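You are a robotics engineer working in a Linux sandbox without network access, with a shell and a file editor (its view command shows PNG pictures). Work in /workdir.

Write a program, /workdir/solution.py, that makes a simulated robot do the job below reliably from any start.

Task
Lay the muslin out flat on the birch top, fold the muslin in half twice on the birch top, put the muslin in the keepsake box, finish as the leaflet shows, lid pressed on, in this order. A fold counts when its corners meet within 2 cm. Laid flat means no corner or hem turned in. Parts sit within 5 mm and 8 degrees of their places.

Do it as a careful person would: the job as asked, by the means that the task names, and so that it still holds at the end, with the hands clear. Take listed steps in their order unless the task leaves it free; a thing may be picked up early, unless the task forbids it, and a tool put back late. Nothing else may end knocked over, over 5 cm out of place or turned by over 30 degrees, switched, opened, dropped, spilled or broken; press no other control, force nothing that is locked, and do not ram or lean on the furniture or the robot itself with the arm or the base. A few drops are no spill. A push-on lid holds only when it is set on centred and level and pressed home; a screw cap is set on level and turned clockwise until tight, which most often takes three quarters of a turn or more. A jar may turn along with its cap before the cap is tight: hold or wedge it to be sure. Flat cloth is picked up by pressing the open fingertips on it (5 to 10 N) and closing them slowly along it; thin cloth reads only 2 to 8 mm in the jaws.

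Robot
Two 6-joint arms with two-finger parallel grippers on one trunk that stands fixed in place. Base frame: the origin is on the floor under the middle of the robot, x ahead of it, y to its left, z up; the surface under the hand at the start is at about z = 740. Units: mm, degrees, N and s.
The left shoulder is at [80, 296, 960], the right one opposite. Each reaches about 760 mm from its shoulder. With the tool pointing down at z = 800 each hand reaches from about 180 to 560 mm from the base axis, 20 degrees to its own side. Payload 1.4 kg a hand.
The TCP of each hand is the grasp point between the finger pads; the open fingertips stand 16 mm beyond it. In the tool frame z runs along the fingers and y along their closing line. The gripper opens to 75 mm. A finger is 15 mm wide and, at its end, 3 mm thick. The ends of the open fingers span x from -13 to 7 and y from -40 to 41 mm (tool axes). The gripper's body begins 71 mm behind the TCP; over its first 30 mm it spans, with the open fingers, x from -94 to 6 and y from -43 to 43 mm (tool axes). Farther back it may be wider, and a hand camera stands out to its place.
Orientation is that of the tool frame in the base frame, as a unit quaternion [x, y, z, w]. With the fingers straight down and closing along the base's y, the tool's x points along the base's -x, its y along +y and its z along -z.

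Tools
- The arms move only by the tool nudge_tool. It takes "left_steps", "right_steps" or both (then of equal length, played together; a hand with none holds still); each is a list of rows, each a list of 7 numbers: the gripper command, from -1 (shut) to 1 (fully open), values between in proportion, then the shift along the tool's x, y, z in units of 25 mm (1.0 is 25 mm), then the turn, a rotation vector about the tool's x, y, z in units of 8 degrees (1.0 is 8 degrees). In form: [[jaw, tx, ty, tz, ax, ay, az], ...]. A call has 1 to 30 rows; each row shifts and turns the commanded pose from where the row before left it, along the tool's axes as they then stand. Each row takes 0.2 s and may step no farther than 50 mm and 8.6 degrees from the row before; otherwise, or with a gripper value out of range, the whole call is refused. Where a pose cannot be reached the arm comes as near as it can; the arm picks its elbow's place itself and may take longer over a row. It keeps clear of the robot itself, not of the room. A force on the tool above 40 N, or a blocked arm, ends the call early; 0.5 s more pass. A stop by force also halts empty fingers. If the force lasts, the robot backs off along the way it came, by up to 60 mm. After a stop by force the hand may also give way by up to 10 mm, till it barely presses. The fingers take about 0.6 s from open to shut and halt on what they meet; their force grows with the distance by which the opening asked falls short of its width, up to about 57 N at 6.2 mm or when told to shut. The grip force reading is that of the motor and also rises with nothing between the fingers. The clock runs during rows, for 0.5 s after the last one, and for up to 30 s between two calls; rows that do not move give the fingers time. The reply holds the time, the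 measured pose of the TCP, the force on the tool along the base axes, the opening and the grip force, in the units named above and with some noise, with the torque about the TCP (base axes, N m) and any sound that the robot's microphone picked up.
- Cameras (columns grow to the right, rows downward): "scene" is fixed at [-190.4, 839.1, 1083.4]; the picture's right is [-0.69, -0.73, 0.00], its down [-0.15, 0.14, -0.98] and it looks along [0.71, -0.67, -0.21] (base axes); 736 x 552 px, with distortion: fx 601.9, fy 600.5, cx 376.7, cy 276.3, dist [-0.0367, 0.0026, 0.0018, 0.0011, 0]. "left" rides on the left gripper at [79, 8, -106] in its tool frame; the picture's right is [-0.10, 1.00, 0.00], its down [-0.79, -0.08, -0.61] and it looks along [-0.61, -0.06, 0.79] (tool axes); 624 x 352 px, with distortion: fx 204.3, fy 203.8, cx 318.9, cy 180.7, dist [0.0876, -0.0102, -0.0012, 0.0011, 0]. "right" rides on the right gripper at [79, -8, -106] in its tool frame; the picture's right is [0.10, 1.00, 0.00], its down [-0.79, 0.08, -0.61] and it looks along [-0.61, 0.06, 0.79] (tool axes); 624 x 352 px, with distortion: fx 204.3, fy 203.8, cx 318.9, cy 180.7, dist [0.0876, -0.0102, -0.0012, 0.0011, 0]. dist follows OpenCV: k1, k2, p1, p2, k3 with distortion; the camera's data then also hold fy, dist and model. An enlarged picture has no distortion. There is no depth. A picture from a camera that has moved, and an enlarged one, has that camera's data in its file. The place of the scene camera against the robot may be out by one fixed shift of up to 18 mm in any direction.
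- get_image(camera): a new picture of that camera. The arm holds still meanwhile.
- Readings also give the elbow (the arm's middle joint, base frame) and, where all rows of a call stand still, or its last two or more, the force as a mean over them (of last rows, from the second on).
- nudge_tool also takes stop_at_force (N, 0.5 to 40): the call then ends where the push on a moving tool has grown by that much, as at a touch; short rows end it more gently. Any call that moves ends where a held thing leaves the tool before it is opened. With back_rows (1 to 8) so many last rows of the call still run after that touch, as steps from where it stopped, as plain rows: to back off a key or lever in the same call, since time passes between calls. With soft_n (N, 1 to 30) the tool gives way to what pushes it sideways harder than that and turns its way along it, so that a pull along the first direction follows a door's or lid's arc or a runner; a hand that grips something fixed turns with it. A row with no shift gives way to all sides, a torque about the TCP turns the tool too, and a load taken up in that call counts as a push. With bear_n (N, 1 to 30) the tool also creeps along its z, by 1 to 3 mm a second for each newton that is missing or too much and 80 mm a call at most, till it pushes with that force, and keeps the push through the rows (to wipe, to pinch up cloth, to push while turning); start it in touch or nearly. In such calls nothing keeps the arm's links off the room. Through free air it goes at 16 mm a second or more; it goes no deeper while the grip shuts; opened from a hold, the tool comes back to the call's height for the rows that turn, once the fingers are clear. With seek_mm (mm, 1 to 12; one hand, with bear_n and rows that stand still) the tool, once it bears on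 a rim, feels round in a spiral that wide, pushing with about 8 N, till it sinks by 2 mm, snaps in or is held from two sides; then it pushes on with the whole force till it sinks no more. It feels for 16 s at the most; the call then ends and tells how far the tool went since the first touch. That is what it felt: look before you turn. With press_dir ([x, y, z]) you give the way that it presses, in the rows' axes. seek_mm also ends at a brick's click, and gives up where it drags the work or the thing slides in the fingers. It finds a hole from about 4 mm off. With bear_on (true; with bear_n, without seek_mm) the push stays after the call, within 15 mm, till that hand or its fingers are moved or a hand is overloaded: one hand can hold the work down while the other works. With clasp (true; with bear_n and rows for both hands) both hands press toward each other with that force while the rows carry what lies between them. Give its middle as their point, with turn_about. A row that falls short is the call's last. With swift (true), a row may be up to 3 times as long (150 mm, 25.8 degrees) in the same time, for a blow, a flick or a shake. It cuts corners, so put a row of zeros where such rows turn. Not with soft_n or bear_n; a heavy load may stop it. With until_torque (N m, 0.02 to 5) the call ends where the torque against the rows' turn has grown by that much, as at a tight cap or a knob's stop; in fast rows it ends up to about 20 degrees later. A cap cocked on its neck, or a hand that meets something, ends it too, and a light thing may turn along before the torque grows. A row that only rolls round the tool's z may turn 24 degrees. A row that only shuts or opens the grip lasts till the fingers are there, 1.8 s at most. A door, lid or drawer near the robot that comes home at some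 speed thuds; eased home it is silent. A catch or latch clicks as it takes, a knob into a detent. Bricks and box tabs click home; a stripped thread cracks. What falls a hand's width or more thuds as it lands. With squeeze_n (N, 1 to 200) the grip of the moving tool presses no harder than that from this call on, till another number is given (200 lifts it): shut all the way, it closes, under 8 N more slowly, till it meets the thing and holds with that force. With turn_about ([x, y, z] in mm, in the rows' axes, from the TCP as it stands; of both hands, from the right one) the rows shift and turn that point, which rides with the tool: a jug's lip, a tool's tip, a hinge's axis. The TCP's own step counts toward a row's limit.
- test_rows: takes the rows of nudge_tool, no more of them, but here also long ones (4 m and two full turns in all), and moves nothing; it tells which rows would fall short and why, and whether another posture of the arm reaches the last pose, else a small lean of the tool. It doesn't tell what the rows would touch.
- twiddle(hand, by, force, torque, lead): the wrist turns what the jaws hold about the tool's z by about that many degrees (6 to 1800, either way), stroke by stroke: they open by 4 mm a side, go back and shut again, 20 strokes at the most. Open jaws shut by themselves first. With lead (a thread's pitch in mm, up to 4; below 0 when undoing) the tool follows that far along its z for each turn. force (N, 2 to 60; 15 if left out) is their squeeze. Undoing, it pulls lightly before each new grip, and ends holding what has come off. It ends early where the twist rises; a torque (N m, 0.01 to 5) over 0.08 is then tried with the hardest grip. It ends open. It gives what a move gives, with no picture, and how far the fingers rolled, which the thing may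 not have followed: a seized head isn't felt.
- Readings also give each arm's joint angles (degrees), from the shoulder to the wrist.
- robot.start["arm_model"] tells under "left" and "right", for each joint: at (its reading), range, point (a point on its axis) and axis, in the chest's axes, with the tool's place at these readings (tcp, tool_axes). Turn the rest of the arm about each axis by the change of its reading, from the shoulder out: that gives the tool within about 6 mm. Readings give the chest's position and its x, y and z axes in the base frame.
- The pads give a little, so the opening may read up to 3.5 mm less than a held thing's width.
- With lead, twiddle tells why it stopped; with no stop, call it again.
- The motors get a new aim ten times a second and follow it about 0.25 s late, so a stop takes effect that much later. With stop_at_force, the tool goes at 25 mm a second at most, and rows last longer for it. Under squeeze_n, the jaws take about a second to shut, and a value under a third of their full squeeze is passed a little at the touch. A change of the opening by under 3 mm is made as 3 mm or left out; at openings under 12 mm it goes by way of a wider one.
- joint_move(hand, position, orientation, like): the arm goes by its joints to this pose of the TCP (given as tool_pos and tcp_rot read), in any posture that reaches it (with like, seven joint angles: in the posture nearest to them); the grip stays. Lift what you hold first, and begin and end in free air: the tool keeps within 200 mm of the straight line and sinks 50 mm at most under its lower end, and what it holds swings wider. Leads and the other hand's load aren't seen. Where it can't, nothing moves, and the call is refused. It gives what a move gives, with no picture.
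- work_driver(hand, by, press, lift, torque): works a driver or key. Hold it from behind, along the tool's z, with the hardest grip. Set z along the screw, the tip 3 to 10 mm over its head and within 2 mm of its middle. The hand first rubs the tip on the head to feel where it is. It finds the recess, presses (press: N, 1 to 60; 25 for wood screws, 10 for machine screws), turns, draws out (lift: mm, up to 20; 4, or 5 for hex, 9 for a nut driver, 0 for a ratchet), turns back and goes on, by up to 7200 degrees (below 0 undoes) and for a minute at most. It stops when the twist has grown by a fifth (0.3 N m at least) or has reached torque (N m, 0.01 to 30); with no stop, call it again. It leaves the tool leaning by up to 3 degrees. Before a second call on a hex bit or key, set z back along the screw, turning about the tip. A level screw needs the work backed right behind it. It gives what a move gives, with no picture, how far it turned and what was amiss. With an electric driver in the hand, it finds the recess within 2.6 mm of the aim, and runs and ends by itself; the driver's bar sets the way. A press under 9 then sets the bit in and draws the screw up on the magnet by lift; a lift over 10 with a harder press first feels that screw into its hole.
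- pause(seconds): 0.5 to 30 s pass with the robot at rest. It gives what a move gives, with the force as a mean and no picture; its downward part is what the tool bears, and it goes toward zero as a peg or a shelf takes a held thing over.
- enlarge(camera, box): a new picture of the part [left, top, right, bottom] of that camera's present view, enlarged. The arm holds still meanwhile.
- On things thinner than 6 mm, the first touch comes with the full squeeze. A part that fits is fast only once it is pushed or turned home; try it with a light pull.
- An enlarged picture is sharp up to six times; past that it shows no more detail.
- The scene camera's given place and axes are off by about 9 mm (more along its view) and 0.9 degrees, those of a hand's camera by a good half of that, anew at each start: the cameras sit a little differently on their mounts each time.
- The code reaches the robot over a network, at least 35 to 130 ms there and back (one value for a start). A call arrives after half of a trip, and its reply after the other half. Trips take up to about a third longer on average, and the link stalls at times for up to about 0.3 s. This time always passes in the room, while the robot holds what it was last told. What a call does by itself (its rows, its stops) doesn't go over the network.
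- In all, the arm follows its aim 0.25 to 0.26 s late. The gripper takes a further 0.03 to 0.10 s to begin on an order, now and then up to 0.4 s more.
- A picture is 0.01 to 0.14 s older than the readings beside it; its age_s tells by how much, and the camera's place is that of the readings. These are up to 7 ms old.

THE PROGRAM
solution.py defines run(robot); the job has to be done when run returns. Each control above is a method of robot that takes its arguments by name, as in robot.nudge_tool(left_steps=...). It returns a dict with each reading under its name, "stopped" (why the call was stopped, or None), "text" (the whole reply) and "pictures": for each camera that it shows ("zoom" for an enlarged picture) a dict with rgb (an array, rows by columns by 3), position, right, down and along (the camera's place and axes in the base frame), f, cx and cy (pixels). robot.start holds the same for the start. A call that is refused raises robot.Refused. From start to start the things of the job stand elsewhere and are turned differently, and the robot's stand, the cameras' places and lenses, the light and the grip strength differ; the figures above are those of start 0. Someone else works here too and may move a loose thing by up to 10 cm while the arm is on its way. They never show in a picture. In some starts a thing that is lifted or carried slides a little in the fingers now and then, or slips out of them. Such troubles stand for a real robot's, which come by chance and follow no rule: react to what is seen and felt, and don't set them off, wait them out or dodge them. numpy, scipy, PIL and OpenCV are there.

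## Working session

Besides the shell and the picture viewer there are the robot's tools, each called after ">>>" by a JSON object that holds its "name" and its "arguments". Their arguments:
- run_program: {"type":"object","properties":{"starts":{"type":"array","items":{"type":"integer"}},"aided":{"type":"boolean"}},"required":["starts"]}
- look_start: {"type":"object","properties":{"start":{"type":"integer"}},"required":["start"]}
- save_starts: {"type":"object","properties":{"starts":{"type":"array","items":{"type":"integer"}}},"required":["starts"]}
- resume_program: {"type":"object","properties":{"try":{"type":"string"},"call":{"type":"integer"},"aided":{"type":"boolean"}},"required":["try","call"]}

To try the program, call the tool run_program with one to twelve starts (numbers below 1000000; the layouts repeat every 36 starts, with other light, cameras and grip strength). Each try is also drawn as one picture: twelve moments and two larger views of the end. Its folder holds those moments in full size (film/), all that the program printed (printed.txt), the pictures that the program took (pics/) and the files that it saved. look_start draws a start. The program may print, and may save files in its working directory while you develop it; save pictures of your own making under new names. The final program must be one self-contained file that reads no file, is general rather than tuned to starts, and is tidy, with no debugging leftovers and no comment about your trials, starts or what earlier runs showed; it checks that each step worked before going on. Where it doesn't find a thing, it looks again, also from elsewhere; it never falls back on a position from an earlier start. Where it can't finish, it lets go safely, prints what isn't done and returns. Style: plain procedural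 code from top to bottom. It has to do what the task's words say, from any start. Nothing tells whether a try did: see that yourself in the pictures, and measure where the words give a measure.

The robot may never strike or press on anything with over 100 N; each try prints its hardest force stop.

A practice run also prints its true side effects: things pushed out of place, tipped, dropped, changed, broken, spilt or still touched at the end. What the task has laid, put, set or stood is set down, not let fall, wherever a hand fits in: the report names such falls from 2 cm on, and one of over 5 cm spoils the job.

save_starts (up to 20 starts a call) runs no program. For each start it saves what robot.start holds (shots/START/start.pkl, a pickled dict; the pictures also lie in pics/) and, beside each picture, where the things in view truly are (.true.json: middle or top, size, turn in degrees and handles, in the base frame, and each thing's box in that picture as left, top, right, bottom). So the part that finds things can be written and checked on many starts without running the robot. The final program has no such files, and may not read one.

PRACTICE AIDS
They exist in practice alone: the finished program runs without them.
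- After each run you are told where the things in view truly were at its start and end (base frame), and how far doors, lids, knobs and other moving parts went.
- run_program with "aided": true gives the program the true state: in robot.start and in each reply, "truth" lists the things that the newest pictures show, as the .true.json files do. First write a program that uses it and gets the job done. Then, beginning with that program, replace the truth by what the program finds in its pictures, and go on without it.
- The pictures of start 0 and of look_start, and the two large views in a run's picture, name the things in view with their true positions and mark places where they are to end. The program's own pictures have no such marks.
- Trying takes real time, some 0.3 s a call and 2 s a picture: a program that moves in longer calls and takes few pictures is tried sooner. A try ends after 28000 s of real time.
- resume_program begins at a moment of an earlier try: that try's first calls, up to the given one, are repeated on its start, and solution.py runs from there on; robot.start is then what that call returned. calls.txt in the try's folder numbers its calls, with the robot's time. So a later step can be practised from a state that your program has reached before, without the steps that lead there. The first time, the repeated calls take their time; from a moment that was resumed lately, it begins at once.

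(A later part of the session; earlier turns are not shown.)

>>> {"name": "run_program", "arguments": {"starts": [109,111,113,114,116,119,120,122,138,141,142,143], "aided": true}}

```text
start 109: the program ran to its end; ended at 1501 s after 1045 calls; force stops 0; side effects: none; picture: runs/131_start109/film.png
truly, at the start (base frame, mm): muslin middle [498.0, 35.0, 757.0], its own corners [[409.0, 68.0, 747.0], [444.0, -17.0, 741.0], [557.0, -56.0, 743.0], [523.0, 100.0, 742.0]], 26% lying open; birch top top [536.0, -5.0, 740.0], turned -90.0 degrees; keepsake box inside top [375.0, 315.0, 744.0], turned -90.0 degrees; little tray middle [573.0, -213.0, 756.0], turned -110.0 degrees; tooth tin middle [591.0, -372.0, 758.0], turned -119.0 degrees; toy brick middle [407.0, -381.0, 758.0], turned 104.0 degrees; keepsake lid middle [345.0, -224.0, 769.0], turned -7.0 degrees; room light switch middle [300.0, -483.0, 1150.0], slid to -0.0 (shut 0.0, open 4.0); keepsake box middle [375.0, 315.0, 775.0], turned -90.0 degrees; lid board middle [435.0, -260.0, 743.0], turned -91.0 degrees
truly, at the end (base frame, mm): muslin middle [393.0, 84.0, 742.0], its own corners [[289.0, 228.0, 753.0], [527.0, 194.0, 741.0], [518.0, -61.0, 741.0], [256.0, -28.0, 752.0]], 95% lying open; birch top top [536.0, -5.0, 740.0], turned -90.0 degrees; keepsake box inside top [538.0, 557.0, 744.0], turned -90.0 degrees; little tray middle [573.0, -213.0, 756.0], turned -110.0 degrees; tooth tin middle [591.0, -372.0, 758.0], turned -119.0 degrees; toy brick middle [407.0, -381.0, 758.0], turned 104.0 degrees; keepsake lid middle [312.0, -234.0, 769.0], turned 0.0 degrees; lid board middle [435.0, -260.0, 743.0], turned -91.0 degrees; keepsake box middle [538.0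, 557.0, 775.0], turned -90.0 degrees; room light switch middle [300.0, -483.0, 1150.0], slid to -0.0 (shut 0.0, open 4.0)
truly, parts that move: room light switch slides from 0 (shut) to 4 (open) mm: -0 at the start, -0 to -0 on the way, -0 at the end

start 111: the program ran to its end; ended at 1043 s after 914 calls; force stops 0; side effects: none; picture: runs/131_start111/film.png
truly, at the start (base frame, mm): muslin middle [482.0, 32.0, 761.0], its own corners [[398.0, 53.0, 746.0], [441.0, -11.0, 741.0], [567.0, 3.0, 741.0], [490.0, 116.0, 741.0]], 23% lying open; birch top top [536.0, -5.0, 740.0], turned -90.0 degrees; keepsake box inside top [375.0, 315.0, 744.0], turned -90.0 degrees; little tray middle [563.0, -213.0, 756.0], turned -88.0 degrees; tooth tin middle [542.0, -375.0, 758.0], turned -169.0 degrees; toy brick middle [612.0, -378.0, 755.0], turned 0.0 degrees; keepsake lid middle [381.0, -191.0, 769.0], turned -14.0 degrees; keepsake box middle [375.0, 315.0, 775.0], turned -90.0 degrees; lid board middle [438.0, -248.0, 743.0], turned -88.0 degrees
truly, at the end (base frame, mm): birch top top [536.0, -5.0, 740.0], turned -90.0 degrees; keepsake lid middle [384.0, 328.0, 818.0], turned 0.0 degrees; keepsake box middle [384.0, 328.0, 775.0], turned -90.0 degrees; room light switch middle [300.0, -483.0, 1150.0], slid to -0.0 (shut 0.0, open 4.0); lid board middle [438.0, -248.0, 743.0], turned -88.0 degrees
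truly, parts that move: room light switch slides from 0 (shut) to 4 (open) mm: -0 at the start, -0 to -0 on the way, -0 at the end
Done: the muslin is folded, the box is packed and its lid is pressed on.

start 113: the program ran to its end; ended at 1502 s after 1028 calls; force stops 0; side effects: none; picture: runs/131_start113/film.png
truly, at the start (base frame, mm): muslin middle [499.0, -53.0, 762.0], its own corners [[408.0, -51.0, 745.0], [457.0, -103.0, 741.0], [556.0, -121.0, 747.0], [508.0, 37.0, 741.0]], 21% lying open; birch top top [536.0, -105.0, 740.0], turned -90.0 degrees; keepsake box inside top [375.0, 215.0, 744.0], turned -90.0 degrees; little tray middle [582.0, -334.0, 756.0], turned -92.0 degrees; tooth tin middle [530.0, -485.0, 758.0], turned 79.0 degrees; toy brick middle [609.0, -488.0, 758.0], turned 168.0 degrees; keepsake lid middle [389.0, -266.0, 769.0], turned 14.0 degrees; keepsake box middle [375.0, 215.0, 775.0], turned -90.0 degrees; lid board middle [455.0, -361.0, 743.0], turned -92.0 degrees
truly, at the end (base frame, mm): muslin middle [418.0, -26.0, 742.0], its own corners [[541.0, -173.0, 750.0], [555.0, 92.0, 751.0], [290.0, 121.0, 745.0], [275.0, -148.0, 751.0]], 97% lying open; birch top top [536.0, -105.0, 740.0], turned -90.0 degrees; little tray middle [582.0, -334.0, 756.0], turned -92.0 degrees; tooth tin middle [530.0, -485.0, 758.0], turned 79.0 degrees; toy brick middle [609.0, -488.0, 758.0], turned 167.0 degrees; keepsake lid middle [313.0, -341.0, 769.0], turned 0.0 degrees; pink baby t-shirt middle [741.0, -12.0, 770.0], its own corners (two of the hem, then the upper outer ends) [[681.0, -48.0, 742.0], [722.0, -27.0, 741.0], [817.0, -62.0, 744.0], [698.0, 79.0, 741.0]], the middle of its top edge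 [816.0, 32.0, 749.0], 24% lying open; lid board middle [455.0, -360.0, 743.0], turned -92.0 degrees; leaflet middle [749.0, 370.0, 873.0], turned -90.0 degrees; keepsake box middle [534.0, 459.0, 775.0], turned -90.0 degrees

start 114: the program ran to its end; ended at 962 s after 812 calls; force stops 0; side effects: none; picture: runs/131_start114/film.png
truly, at the start (base frame, mm): muslin middle [468.0, 30.0, 758.0], its own corners [[371.0, 55.0, 746.0], [412.0, -16.0, 740.0], [520.0, -63.0, 741.0], [474.0, 125.0, 741.0]], 27% lying open; birch top top [536.0, -5.0, 740.0], turned -90.0 degrees; keepsake box inside top [375.0, 315.0, 744.0], turned -90.0 degrees; little tray middle [572.0, -196.0, 756.0], turned -84.0 degrees; tooth tin middle [584.0, -338.0, 758.0], turned -84.0 degrees; toy brick middle [520.0, -377.0, 757.0], turned -95.0 degrees; keepsake lid middle [400.0, -223.0, 769.0], turned -84.0 degrees; keepsake box middle [375.0, 315.0, 775.0], turned -90.0 degrees; lid board middle [451.0, -242.0, 743.0], turned -84.0 degrees
truly, at the end (base frame, mm): birch top top [536.0, -5.0, 740.0], turned -90.0 degrees; keepsake lid middle [386.0, 329.0, 818.0], turned -90.0 degrees; keepsake box middle [386.0, 329.0, 775.0], turned -90.0 degrees; room light switch middle [300.0, -483.0, 1150.0], slid to -0.0 (shut 0.0, open 4.0); lid board middle [451.0, -242.0, 743.0], turned -84.0 degrees
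truly, parts that move: room light switch slides from 0 (shut) to 4 (open) mm: -0 at the start, -0 to -0 on the way, -0 at the end
Done: the muslin is folded, the box is packed and its lid is pressed on.

start 116: the program ran to its end; ended at 1039 s after 826 calls; force stops 0; side effects: none; picture: runs/131_start116/film.png
truly, at the start (base frame, mm): muslin middle [442.0, 42.0, 759.0], its own corners [[354.0, 62.0, 745.0], [389.0, 0.0, 741.0], [499.0, -11.0, 741.0], [450.0, 140.0, 741.0]], 22% lying open; birch top top [536.0, -5.0, 740.0], turned -90.0 degrees; keepsake box inside top [375.0, 315.0, 744.0], turned -90.0 degrees; little tray middle [590.0, -187.0, 756.0], turned 88.0 degrees; tooth tin middle [554.0, -401.0, 758.0], turned -119.0 degrees; toy brick middle [599.0, -337.0, 758.0], turned -117.0 degrees; keepsake lid middle [413.0, -205.0, 769.0], turned 0.0 degrees; keepsake box middle [375.0, 315.0, 775.0], turned -90.0 degrees; lid board middle [461.0, -268.0, 743.0], turned -91.0 degrees
truly, at the end (base frame, mm): birch top top [536.0, -5.0, 740.0], turned -90.0 degrees; keepsake lid middle [389.0, 329.0, 818.0], turned 0.0 degrees; keepsake box middle [389.0, 329.0, 775.0], turned -90.0 degrees; lid board middle [461.0, -268.0, 743.0], turned -91.0 degrees
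Done: the muslin is folded, the box is packed and its lid is pressed on.

start 119: the program ran to its end; ended at 1501 s after 1148 calls; force stops 0; side effects: none; picture: runs/131_start119/film.png
truly, at the start (base frame, mm): muslin middle [515.0, 37.0, 758.0], its own corners [[415.0, 50.0, 749.0], [471.0, -8.0, 741.0], [569.0, -49.0, 742.0], [557.0, 141.0, 741.0]], 25% lying open; birch top top [536.0, -5.0, 740.0], turned -90.0 degrees; keepsake box inside top [375.0, 315.0, 744.0], turned -90.0 degrees; little tray middle [566.0, -243.0, 756.0], turned -90.0 degrees; tooth tin middle [609.0, -409.0, 757.0], turned 171.0 degrees; toy brick middle [493.0, -388.0, 758.0], turned 83.0 degrees; keepsake lid middle [392.0, -250.0, 769.0], turned -90.0 degrees; keepsake box middle [375.0, 315.0, 775.0], turned -90.0 degrees; lid board middle [440.0, -275.0, 743.0], turned -90.0 degrees
truly, at the end (base frame, mm): muslin middle [390.0, 86.0, 743.0], its own corners [[302.0, 233.0, 746.0], [323.0, -21.0, 741.0], [469.0, -59.0, 742.0], [502.0, 203.0, 741.0]], 78% lying open; birch top top [536.0, -5.0, 740.0], turned -90.0 degrees; little tray middle [566.0, -243.0, 756.0], turned -90.0 degrees; tooth tin middle [609.0, -409.0, 757.0], turned 171.0 degrees; toy brick middle [493.0, -388.0, 758.0], turned 84.0 degrees; keepsake lid middle [310.0, -242.0, 768.0], turned -90.0 degrees; lid board middle [440.0, -275.0, 743.0], turned -90.0 degrees; keepsake box middle [539.0, 558.0, 775.0], turned -89.0 degrees; pink baby t-shirt middle [741.0, 88.0, 770.0], its own corners (two of the hem, then the upper outer ends) [[681.0, 52.0, 742.0], [722.0, 73.0, 741.0], [817.0, 38.0, 744.0], [698.0, 179.0, 741.0]], the middle of its top edge [816.0, 132.0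, 749.0], 24% lying open

start 120: the program ran to its end; ended at 1501 s after 1105 calls; force stops 0; side effects: none; picture: runs/131_start120/film.png
truly, at the start (base frame, mm): muslin middle [470.0, 42.0, 763.0], its own corners [[390.0, 89.0, 741.0], [411.0, -9.0, 740.0], [523.0, 19.0, 741.0], [496.0, 148.0, 741.0]], 23% lying open; birch top top [536.0, -5.0, 740.0], turned -90.0 degrees; keepsake box inside top [375.0, 315.0, 744.0], turned -90.0 degrees; little tray middle [580.0, -253.0, 756.0], turned -91.0 degrees; tooth tin middle [574.0, -395.0, 758.0], turned -91.0 degrees; toy brick middle [472.0, -402.0, 758.0], turned -91.0 degrees; keepsake lid middle [403.0, -177.0, 769.0], turned -72.0 degrees; room light switch middle [300.0, -483.0, 1150.0], slid to -0.0 (shut 0.0, open 4.0); keepsake box middle [375.0, 315.0, 775.0], turned -90.0 degrees; lid board middle [454.0, -283.0, 743.0], turned -91.0 degrees
truly, at the end (base frame, mm): muslin middle [331.0, 307.0, 744.0], its own corners [[275.0, 384.0, 743.0], [280.0, 368.0, 742.0], [280.0, 379.0, 748.0], [278.0, 367.0, 761.0]], 26% lying open; birch top top [536.0, -5.0, 740.0], turned -90.0 degrees; keepsake box inside top [535.0, 557.0, 744.0], turned -89.0 degrees; little tray middle [580.0, -253.0, 756.0], turned -91.0 degrees; tooth tin middle [574.0, -395.0, 758.0], turned -91.0 degrees; toy brick middle [472.0, -402.0, 758.0], turned -91.0 degrees; keepsake lid middle [310.0, -241.0, 768.0], turned -90.0 degrees; room light switch middle [300.0, -483.0, 1150.0], slid to -0.0 (shut 0.0, open 4.0); lid board middle [454.0, -283.0, 743.0], turned -91.0 degrees; keepsake box middle [535.0, 557.0, 775.0], turned -89.0 degrees
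truly, parts that move: room light switch slides from 0 (shut) to 4 (open) mm: -0 at the start, -0 to -0 on the way, -0 at the end

start 122: the program ran to its end; ended at 958 s after 821 calls; force stops 0; side effects: none; picture: runs/131_start122/film.png
truly, at the start (base frame, mm): muslin middle [432.0, 45.0, 758.0], its own corners [[356.0, 81.0, 746.0], [382.0, 9.0, 741.0], [479.0, -39.0, 741.0], [472.0, 141.0, 741.0]], 22% lying open; birch top top [536.0, -5.0, 740.0], turned -90.0 degrees; keepsake box inside top [375.0, 315.0, 744.0], turned -90.0 degrees; little tray middle [569.0, -147.0, 756.0], turned -75.0 degrees; tooth tin middle [608.0, -354.0, 758.0], turned 148.0 degrees; toy brick middle [514.0, -395.0, 758.0], turned -2.0 degrees; keepsake lid middle [403.0, -262.0, 769.0], turned -82.0 degrees; room light switch middle [300.0, -483.0, 1150.0], slid to -0.0 (shut 0.0, open 4.0); keepsake box middle [375.0, 315.0, 775.0], turned -90.0 degrees; lid board middle [454.0, -280.0, 743.0], turned -82.0 degrees
truly, at the end (base frame, mm): birch top top [536.0, -5.0, 740.0], turned -90.0 degrees; keepsake lid middle [388.0, 326.0, 818.0], turned -90.0 degrees; keepsake box middle [388.0, 326.0, 775.0], turned -90.0 degrees; room light switch middle [300.0, -483.0, 1150.0], slid to -0.0 (shut 0.0, open 4.0); lid board middle [454.0, -280.0, 743.0], turned -82.0 degrees
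truly, parts that move: room light switch slides from 0 (shut) to 4 (open) mm: -0 at the start, -0 to -0 on the way, -0 at the end; pink kit box left back ear turns from 90 (shut) to 0 (open) degrees: 0 at the start, 0 to 0 on the way, 0 at the end; pink kit box left lid wing turns from 90 (shut) to 0 (open) degrees: 0 at the start, 0 to 0 on the way, 0 at the end; pink kit box lid flap turns from 90 (shut) to 0 (open) degrees: 0 at the start, 0 to 0 on the way, 0 at the end; pink kit box left front ear turns from 90 (shut) to 0 (open) degrees: -0 at the start, -0 to -0 on the way, -0 at the end; pink kit box left side turns from 90 (shut) to 0 (open) degrees: -0 at the start, -0 to -0 on the way, -0 at the end; pink kit box front wall turns from 90 (shut) to 0 (open) degrees: -0 at the start, -0 to -0 on the way, -0 at the end; pink kit box back wall turns from 90 (shut) to 0 (open) degrees: -0 at the start, -0 to -0 on the way, -0 at the end
Done: the muslin is folded, the box is packed and its lid is pressed on.

start 138: the program ran to its end; ended at 1127 s after 948 calls; force stops 0; side effects: none; picture: runs/131_start138/film.png
truly, at the start (base frame, mm): muslin middle [449.0, 46.0, 760.0], its own corners [[360.0, 62.0, 741.0], [405.0, 7.0, 741.0], [529.0, 9.0, 744.0], [473.0, 138.0, 741.0]], 25% lying open; birch top top [486.0, -5.0, 740.0], turned -90.0 degrees; keepsake box inside top [325.0, 315.0, 744.0], turned -90.0 degrees; little tray middle [521.0, -229.0, 756.0], turned -88.0 degrees; tooth tin middle [549.0, -404.0, 757.0], turned -58.0 degrees; toy brick middle [457.0, -369.0, 758.0], turned 50.0 degrees; keepsake lid middle [331.0, -199.0, 769.0], turned 79.0 degrees; keepsake box middle [325.0, 315.0, 775.0], turned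 -90.0 degrees; lid board middle [396.0, -265.0, 743.0], turned -88.0 degrees; pink baby t-shirt middle [691.0, 88.0, 770.0], its own corners (two of the hem, then the upper outer ends) [[631.0, 52.0, 742.0], [672.0, 73.0, 741.0], [767.0, 38.0, 744.0], [648.0, 179.0, 741.0]], the middle of its top edge [766.0, 132.0, 749.0], 24% lying open
truly, at the end (base frame, mm): birch top top [486.0, -5.0, 740.0], turned -90.0 degrees; keepsake lid middle [337.0, 333.0, 818.0], turned 91.0 degrees; keepsake box middle [337.0, 333.0, 775.0], turned -89.0 degrees; lid board middle [396.0, -265.0, 743.0], turned -88.0 degrees; leaflet middle [695.0, -258.0, 873.0], turned -89.0 degrees
truly, parts that move: room light switch slides from 0 (shut) to 4 (open) mm: -0 at the start, -0 to -0 on the way, -0 at the end
Done: the muslin is folded, the box is packed and its lid is pressed on.

start 141: the program ran to its end; ended at 1045 s after 819 calls; force stops 0; side effects: none; picture: runs/131_start141/film.png
truly, at the start (base frame, mm): muslin middle [388.0, 41.0, 758.0], its own corners [[286.0, 65.0, 744.0], [332.0, -32.0, 741.0], [446.0, -41.0, 742.0], [432.0, 124.0, 741.0]], 27% lying open; birch top top [436.0, -5.0, 740.0], turned -90.0 degrees; keepsake box inside top [275.0, 315.0, 744.0], turned -90.0 degrees; little tray middle [465.0, -157.0, 756.0], turned -91.0 degrees; tooth tin middle [466.0, -319.0, 758.0], turned -78.0 degrees; toy brick middle [326.0, -409.0, 756.0], turned -111.0 degrees; keepsake lid middle [266.0, -228.0, 769.0], turned -173.0 degrees; room light switch middle [200.0, -483.0, 1150.0], slid to -0.0 (shut 0.0, open 4.0); lid board middle [338.0, -264.0, 743.0], turned -90.0 degrees; keepsake box middle [275.0, 315.0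, 775.0], turned -90.0 degrees; leaflet middle [641.0, -280.0, 873.0], turned -90.0 degrees; pink baby t-shirt middle [641.0, 88.0, 770.0], its own corners (two of the hem, then the upper outer ends) [[581.0, 52.0, 742.0], [622.0, 73.0, 741.0], [717.0, 38.0, 744.0], [598.0, 179.0, 741.0]], the middle of its top edge [716.0, 132.0, 749.0], 24% lying open
truly, at the end (base frame, mm): birch top top [436.0, -5.0, 740.0], turned -90.0 degrees; keepsake lid middle [287.0, 332.0, 818.0], turned -180.0 degrees; keepsake box middle [287.0, 332.0, 775.0], turned -90.0 degrees; lid board middle [338.0, -264.0, 743.0], turned -90.0 degrees; room light switch middle [200.0, -483.0, 1150.0], slid to -0.0 (shut 0.0, open 4.0); leaflet middle [641.0, -280.0, 873.0], turned -90.0 degrees; leaflet middle [649.0, 470.0, 873.0], turned -90.0 degrees
truly, parts that move: room light switch slides from 0 (shut) to 4 (open) mm: -0 at the start, -0 to -0 on the way, -0 at the end
Done: the muslin is folded, the box is packed and its lid is pressed on.

start 142: the program ran to its end; ended at 1500 s after 1126 calls; force stops 0; side effects: keep tray is still touched; picture: runs/131_start142/film.png
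truly, at the start (base frame, mm): muslin middle [390.0, 26.0, 761.0], its own corners [[302.0, 54.0, 744.0], [347.0, -12.0, 741.0], [471.0, -22.0, 742.0], [399.0, 136.0, 741.0]], 24% lying open; birch top top [436.0, -5.0, 740.0], turned -90.0 degrees; keepsake box inside top [275.0, 315.0, 744.0], turned -90.0 degrees; little tray middle [492.0, -262.0, 756.0], turned -91.0 degrees; tooth tin middle [492.0, -417.0, 758.0], turned -119.0 degrees; toy brick middle [387.0, -440.0, 756.0], turned -176.0 degrees; keepsake lid middle [321.0, -204.0, 769.0], turned 84.0 degrees; room light switch middle [200.0, -483.0, 1150.0], slid to -0.0 (shut 0.0, open 4.0); keepsake box middle [275.0, 315.0, 775.0], turned -90.0 degrees; lid board middle [366.0, -292.0, 743.0], turned -91.0 degrees; leaflet middle [649.0, 470.0, 873.0], turned -90.0 degrees; pink baby t-shirt middle [641.0, 88.0, 770.0], its own corners (two of the hem, then the upper outer ends) [[581.0, 52.0, 742.0], [622.0, 73.0, 741.0], [717.0, 38.0, 744.0], [598.0, 179.0, 741.0]], the middle of its top edge [716.0, 132.0, 749.0], 24% lying open; leaflet middle [649.0, -275.0, 873.0], turned -90.0 degrees
truly, at the end (base frame, mm): muslin middle [271.0, 320.0, 757.0], its own corners [[216.0, 378.0, 749.0], [218.0, 362.0, 746.0], [203.0, 373.0, 749.0], [294.0, 222.0, 745.0]], 24% lying open; birch top top [436.0, -5.0, 740.0], turned -90.0 degrees; keepsake box inside top [272.0, 317.0, 744.0], turned -91.0 degrees; little tray middle [322.0, 1.0, 750.0], turned -90.0 degrees; tooth tin middle [492.0, -417.0, 758.0], turned -119.0 degrees; keepsake lid middle [265.0, -243.0, 769.0], turned 90.0 degrees; keepsake box middle [272.0, 317.0, 775.0], turned -91.0 degrees; lid board middle [366.0, -292.0, 743.0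], turned -91.0 degrees; pink baby t-shirt middle [641.0, 88.0, 769.0], its own corners (two of the hem, then the upper outer ends) [[582.0, 52.0, 742.0], [622.0, 73.0, 741.0], [717.0, 38.0, 744.0], [598.0, 179.0, 741.0]], the middle of its top edge [716.0, 132.0, 749.0], 25% lying open; leaflet middle [649.0, 470.0, 873.0], turned -90.0 degrees; leaflet middle [651.0, -278.0, 873.0], turned -91.0 degrees
truly, parts that move: room light switch slides from 0 (shut) to 4 (open) mm: -0 at the start, -0 to -0 on the way, -0 at the end

start 143: the program ran to its end; ended at 933 s after 799 calls; force stops 0; side effects: none; picture: runs/131_start143/film.png
truly, at the start (base frame, mm): muslin middle [454.0, 30.0, 763.0], its own corners [[376.0, 71.0, 746.0], [406.0, -23.0, 741.0], [516.0, -47.0, 756.0], [452.0, 115.0, 752.0]], 20% lying open; birch top top [536.0, -5.0, 740.0], turned -90.0 degrees; keepsake box inside top [375.0, 315.0, 744.0], turned -90.0 degrees; little tray middle [566.0, -232.0, 756.0], turned -89.0 degrees; tooth tin middle [583.0, -402.0, 758.0], turned -150.0 degrees; toy brick middle [373.0, -413.0, 756.0], turned 175.0 degrees; keepsake lid middle [392.0, -242.0, 769.0], turned -89.0 degrees; room light switch middle [300.0, -483.0, 1150.0], slid to -0.0 (shut 0.0, open 4.0); keepsake box middle [375.0, 315.0, 775.0], turned -90.0 degrees; lid board middle [441.0, -266.0, 743.0], turned -89.0 degrees
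truly, at the end (base frame, mm): birch top top [536.0, -5.0, 740.0], turned -90.0 degrees; keepsake lid middle [383.0, 330.0, 818.0], turned -89.0 degrees; keepsake box middle [383.0, 330.0, 775.0], turned -89.0 degrees; lid board middle [441.0, -266.0, 743.0], turned -89.0 degrees
truly, parts that move: room light switch slides from 0 (shut) to 4 (open) mm: -0 at the start, -0 to -0 on the way, -0 at the end; pink kit box lid flap turns from 90 (shut) to 0 (open) degrees: 0 at the start, 0 to 0 on the way, 0 at the end
Done: the muslin is folded, the box is packed and its lid is pressed on.
```

```bash
cd /workdir; for s in 109 111 113 114 116 119 120 122 138 141 142 143; do echo "== $s"; grep -E "MEET (once|twice|stowed)|FLAT|seated |DONE|!!|LATE" runs/131_start$s/out.txt | cut -c1-170; done
```

```text
== 109
[531 t745] FLAT
[550 t774] MEET once [  8. 276. 258. 271. 253.  19.]
[662 t932] MEET twice [184. 188. 172.  15.  16.  19.]
[786 t1123] FLAT
[804 t1152] MEET once [266. 270.   7.   7. 263. 267.]
[878 t1262] MEET twice [12. 18.  6. 18. 15. 23.]
[1045 t1501] LATE
== 111
[204 t250] FLAT
[222 t279] MEET once [277. 277.  19.   7. 260. 260.]
[294 t385] MEET twice [12. 10. 16.  5. 13. 15.]
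[414 t554] MEET stowed [14. 11. 16.  3. 17. 17.]
[458 t600]   !! nudge_tool ['stopped in row 1 (right hand): the held thing left the tool; the commanded pose is now the measured one'] ['carry', 'move', '<genexpr>', 'sen
[563 t700]   seated tray True err [-3.1  3.6  0.6] yaw -0.0 tilt 0/0
[563 t700] MEET seated [14. 11. 16.  3. 18. 17.]
[564 t702] DONE tray
[656 t791]   seated tin True err [-2.1  3.   0.2] yaw 5.0 tilt 1/0
[656 t791] MEET seated [14. 11. 16.  3. 18. 17.]
[657 t792] DONE tin
[787 t925]   seated brick True err [-2.3  3.1 -0.6] yaw 0.4 tilt 0/0
[787 t925] MEET seated [14. 11. 16.  3. 18. 17.]
[788 t927] DONE brick
[808 t943]   !! nudge_tool ['stopped in row 1 (right hand): the held thing left the tool; the commanded pose is now the measured one'] ['carry', 'move', '<genexpr>', 'sen
[902 t1029]   !! nudge_tool ['heard: snap'] ['lower', 'move', '<genexpr>', 'send', 'send'] ('left', array([  4. ,  27.6, 105. ,  45.5,  -1.5,   2.5]), array([ -4.3,  27.5
[913 t1041]   seated lid True err [-2.3  2.8  0.6] yaw 0.4 tilt 0/0
[913 t1041] MEET seated [14. 11. 17.  3. 18. 18.]
[914 t1043] DONE lid
== 113
[176 t224]   !! nudge_tool ['stopped in row 14 (left hand): the held thing left the tool; the commanded pose is now the measured one'] ['lay', 'glide', '<genexpr>', 'send
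[295 t401] FLAT
[314 t432] MEET once [ 26. 286. 267. 274. 254.  20.]
[529 t750] FLAT
[548 t780] MEET once [  6. 275. 268. 273. 266.   7.]
[609 t879] MEET twice [ 4. 17. 41. 18. 39. 37.]
[847 t1238]   !! nudge_tool ['right hand out of reach, approached as far as the arm can: row 2 (row 2: the arm would meet the other arm; short by 4.0 mm and 0.0 degrees)'
[1027 t1502] LATE
== 114
[202 t263] FLAT
[220 t292] MEET once [272. 276.   6.   7. 267. 271.]
[308 t419] MEET twice [18. 14.  1.  6. 17. 12.]
[414 t571] MEET stowed [23. 15.  3. 19. 23. 12.]
[527 t686]   seated tray True err [-2.8  3.1 -1. ] yaw -0.0 tilt 0/0
[527 t686] MEET seated [23. 16.  2. 19. 23. 14.]
[528 t688] DONE tray
[626 t781]   seated tin True err [-3.1  1.8  1. ] yaw -6.0 tilt 3/0
[626 t781] MEET seated [23. 16.  2. 19. 23. 14.]
[627 t783] DONE tin
[706 t864]   seated brick True err [-2.8  4.1 -1.8] yaw 0.2 tilt 1/0
[706 t864] MEET seated [23. 16.  3. 19. 22. 13.]
[707 t865] DONE brick
[798 t948]   !! nudge_tool ['heard: snap'] ['lower', 'move', '<genexpr>', 'send', 'send'] ('left', array([  3.7,  28.5, 104.6,  44.1,  -3. ,   3.5]), array([ -3.6,  27.1,
[811 t961]   seated lid True err [-3.7  2.1 -0. ] yaw 0.4 tilt 1/0
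[811 t961] MEET seated [23. 16.  2. 19. 23. 14.]
[812 t962] DONE lid
== 116
[206 t283] FLAT
[224 t314] MEET once [275. 274.  14.   5. 274. 273.]
[297 t428] MEET twice [14. 12.  9.  3.  8.  8.]
[419 t608] MEET stowed [18. 18. 10.  5. 13. 14.]
[534 t734]   seated tray True err [-1.5  3.8 -0.9] yaw -0.5 tilt 0/0
[534 t734] MEET seated [20. 18. 11.  5. 13. 12.]
[535 t736] DONE tray
[634 t838]   seated tin True err [-1.5  3.6 -0.8] yaw -1.4 tilt 1/0
[634 t838] MEET seated [20. 18. 11.  5. 13. 12.]
[635 t840] DONE tin
[724 t934]   seated brick True err [-2.   4.6 -1.7] yaw -0.1 tilt 2/0
[724 t934] MEET seated [18. 18. 10.  5. 12. 13.]
[725 t936] DONE brick
[814 t1025]   !! nudge_tool ['heard: snap'] ['lower', 'move', '<genexpr>', 'send', 'send'] ('left', array([  4.8,  31.7, 102.9,  45.4,  -0.5,   4. ]), array([ -4.5,  29.4
[825 t1037]   seated lid True err [-2.4  2.9 -0.5] yaw 0.2 tilt 1/0
[825 t1037] MEET seated [19. 18. 11.  5. 13. 14.]
[826 t1038] DONE lid
== 119
[238 t294] FLAT
[271 t346] MEET once [278. 273.  23.   8. 273. 267.]
[517 t674] FLAT
[536 t703] MEET once [276. 272.   4.   7. 277. 273.]
[634 t826] FLAT
[652 t855] MEET once [278. 287.  18.  11. 266. 276.]
[1148 t1500] LATE
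== 120
[145 t166]   !! nudge_tool ['stopped in row 16 (left hand): the held thing left the tool; the commanded pose is now the measured one'] ['lay', 'glide', '<genexpr>', 'send
[384 t512] FLAT
[403 t542] MEET once [ 18. 273. 270. 255. 252.  16.]
[803 t1100] FLAT
[822 t1131] MEET once [ 14. 276. 272. 262. 258.   5.]
[1049 t1422] MEET twice [16. 26. 35. 26. 31. 10.]
[1105 t1501] LATE
== 122
[154 t181]   !! nudge_tool ['stopped in row 4 (left hand): the held thing left the tool; the commanded pose is now the measured one'] ['g', 'pinch', 'close_on_cloth', 'se
[206 t258] FLAT
[224 t288] MEET once [273. 275.  21.  18. 265. 265.]
[298 t396] MEET twice [26. 22. 23.  4.  8.  9.]
[405 t551] MEET stowed [21. 17.  6. 22. 19. 14.]
[525 t670]   seated tray True err [-1.3  1.1 -1.4] yaw -0.5 tilt 0/0
[525 t670] MEET seated [21. 17.  6. 21. 18. 14.]
[526 t672] DONE tray
[621 t763]   seated tin True err [-1.6  1.3 -1. ] yaw 2.5 tilt 1/0
[621 t763] MEET seated [21. 17.  6. 21. 18. 14.]
[622 t765] DONE tin
[712 t855]   seated brick True err [-2.1  2.1 -2.4] yaw -0.4 tilt 1/0
[712 t855] MEET seated [21. 17.  6. 21. 18. 14.]
[713 t857] DONE brick
[808 t945]   !! nudge_tool ['heard: snap'] ['lower', 'move', '<genexpr>', 'send', 'send'] ('left', array([  2.2,  31.3, 101.7,  48.2,  -4. ,   2.4]), array([ -2.7,  29.6,
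[820 t957]   seated lid True err [-2.3  0.6 -1.2] yaw -0.3 tilt 1/0
[820 t957] MEET seated [21. 17.  5. 21. 19. 14.]
[821 t958] DONE lid
== 138
[239 t315] FLAT
[258 t345] MEET once [277. 274.   6.   4. 272. 269.]
[351 t480] MEET twice [10. 11. 10.  2. 14. 14.]
[472 t656] MEET stowed [12. 13. 11.  3. 20. 22.]
[592 t781]   seated tray True err [-1.8  1.7 -0.2] yaw -0.3 tilt 0/0
[592 t781] MEET seated [13. 14. 10.  3. 20. 22.]
[593 t782] DONE tray
[613 t802]   !! nudge_tool ['stopped in row 12 (right hand): the held thing left the tool; the commanded pose is now the measured one'] ['carry', 'move', '<genexpr>', 'se
[712 t904]   seated tin True err [-1.7  1.2  0.8] yaw 0.8 tilt 2/0
[712 t904] MEET seated [13. 14. 10.  3. 20. 22.]
[713 t905] DONE tin
[845 t1026]   seated brick True err [-0.9  1.5 -1.2] yaw 0.2 tilt 1/0
[845 t1026] MEET seated [12. 14. 11.  3. 19. 22.]
[846 t1028] DONE brick
[938 t1115]   !! nudge_tool ['heard: snap'] ['lower', 'move', '<genexpr>', 'send', 'send'] ('left', array([  4.6,  19.9, 118.3,  40.7,  -0.4,   5.6]), array([ -5.6,  19.9
[947 t1126]   seated lid True err [-2.1  1.  -0.2] yaw -0.1 tilt 1/0
[947 t1126] MEET seated [12. 14. 10.  3. 18. 21.]
[948 t1127] DONE lid
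== 141
[222 t316] FLAT
[240 t350] MEET once [ 12. 271. 275. 259. 263.   4.]
[314 t464] MEET twice [ 9. 26. 28. 18. 19.  3.]
[362 t536]   !! nudge_tool ["left hand out of reach, approached as far as the arm can: row 1 (row 1: the arm would meet the robot's body; short by 3.0 mm and 2.0 degrees)
[365 t540]   !! nudge_tool ["left hand out of reach, approached as far as the arm can: row 3 (row 3: the arm would meet the robot's body; short by 3.0 mm and 1.0 degrees)
[426 t634] MEET stowed [12. 31. 39. 20. 27. 11.]
[447 t658]   !! nudge_tool ["left hand out of reach, approached as far as the arm can: row 1 (row 1: the arm can't take that pose from this posture; short by 0.0 mm and 3
[540 t757]   seated tray True err [-1.8  3.  -1.3] yaw 0.2 tilt 0/0
[540 t757] MEET seated [13. 33. 40. 20. 26. 10.]
[541 t759] DONE tray
[631 t852]   seated tin True err [-1.3  3.  -0.5] yaw 2.2 tilt 2/0
[631 t852] MEET seated [14. 33. 40. 21. 26. 10.]
[632 t853] DONE tin
[722 t946]   seated brick True err [-1.6  3.2 -1. ] yaw -0.2 tilt 1/0
[722 t946] MEET seated [13. 32. 39. 21. 26. 10.]
[723 t948] DONE brick
[809 t1033]   !! nudge_tool ['heard: snap'] ['lower', 'move', '<genexpr>', 'send', 'send'] ('left', array([  6.1,  10.6, 130.6,  37. ,  -2.4,   8.1]), array([ -5.8,   9.8
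[818 t1043]   seated lid True err [-1.8  2.7 -0.5] yaw -0.3 tilt 1/0
[818 t1043] MEET seated [13. 33. 38. 21. 26.  9.]
[819 t1044] DONE lid
== 142
[119 t133]   !! nudge_tool ['stopped in row 9 (left hand): the held thing left the tool; the commanded pose is now the measured one'] ['g', 'pinch', 'close_on_cloth', 'se
[361 t471] FLAT
[379 t495] MEET once [260. 270.   5.  11. 257. 267.]
[837 t1123]   !! nudge_tool ["right hand out of reach, approached as far as the arm can: row 2 (row 2: the arm would meet the robot's body; short by 11.0 mm and 3.0 degre
[839 t1124]   !! nudge_tool ["right hand out of reach, approached as far as the arm can: row 1 (row 1: the arm would meet the robot's body; short by 9.0 mm and 5.0 degree
[841 t1126]   !! nudge_tool ["right hand out of reach, approached as far as the arm can: row 1 (row 1: the arm would meet the robot's body; short by 11.0 mm and 0.0 degre
[861 t1148] FLAT
[879 t1176] MEET once [262. 272.  12.  11. 251. 261.]
[938 t1266] MEET twice [17.  7. 14. 12. 17. 17.]
[986 t1331]   !! nudge_tool ["left hand out of reach, approached as far as the arm can: row 2 (row 2: the arm would meet the robot's body; short by 4.0 mm and 2.0 degrees
[1062 t1438] MEET stowed [ 17.  14. 175.  19. 159. 176.]
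[1124 t1500] LATE
== 143
[204 t257] FLAT
[223 t286] MEET once [277. 279.  13.   6. 266. 268.]
[281 t376] MEET twice [11.  8. 10.  5.  7. 10.]
[388 t529] MEET stowed [12. 12.  8.  6.  9. 13.]
[509 t650]   seated tray True err [-2.1  3.9 -0.1] yaw 0.4 tilt 0/0
[509 t650] MEET seated [11. 12.  8.  5.  9. 12.]
[510 t652] DONE tray
[608 t746]   seated tin True err [-3.5  3.   2.2] yaw 3.3 tilt 3/0
[608 t746] MEET seated [11. 12.  8.  5.  9. 12.]
[609 t748] DONE tin
[698 t836]   seated brick True err [-1.1  4.9 -0.5] yaw -0.3 tilt 1/0
[698 t836] MEET seated [11. 12.  9.  6.  9. 13.]
[699 t838] DONE brick
[790 t922]   !! nudge_tool ['heard: snap'] ['shift', 'move', '<genexpr>', 'send', 'send'] ('left', array([  5.9,  29.5, 107.2,  41.4,  -0.2,   3.6]), array([ -5.2,  26.9,
[798 t932]   seated lid True err [-1.8  3.6  0.3] yaw 0.0 tilt 1/0
[798 t932] MEET seated [11. 11.  9.  5.  9. 12.]
[799 t933] DONE lid
```

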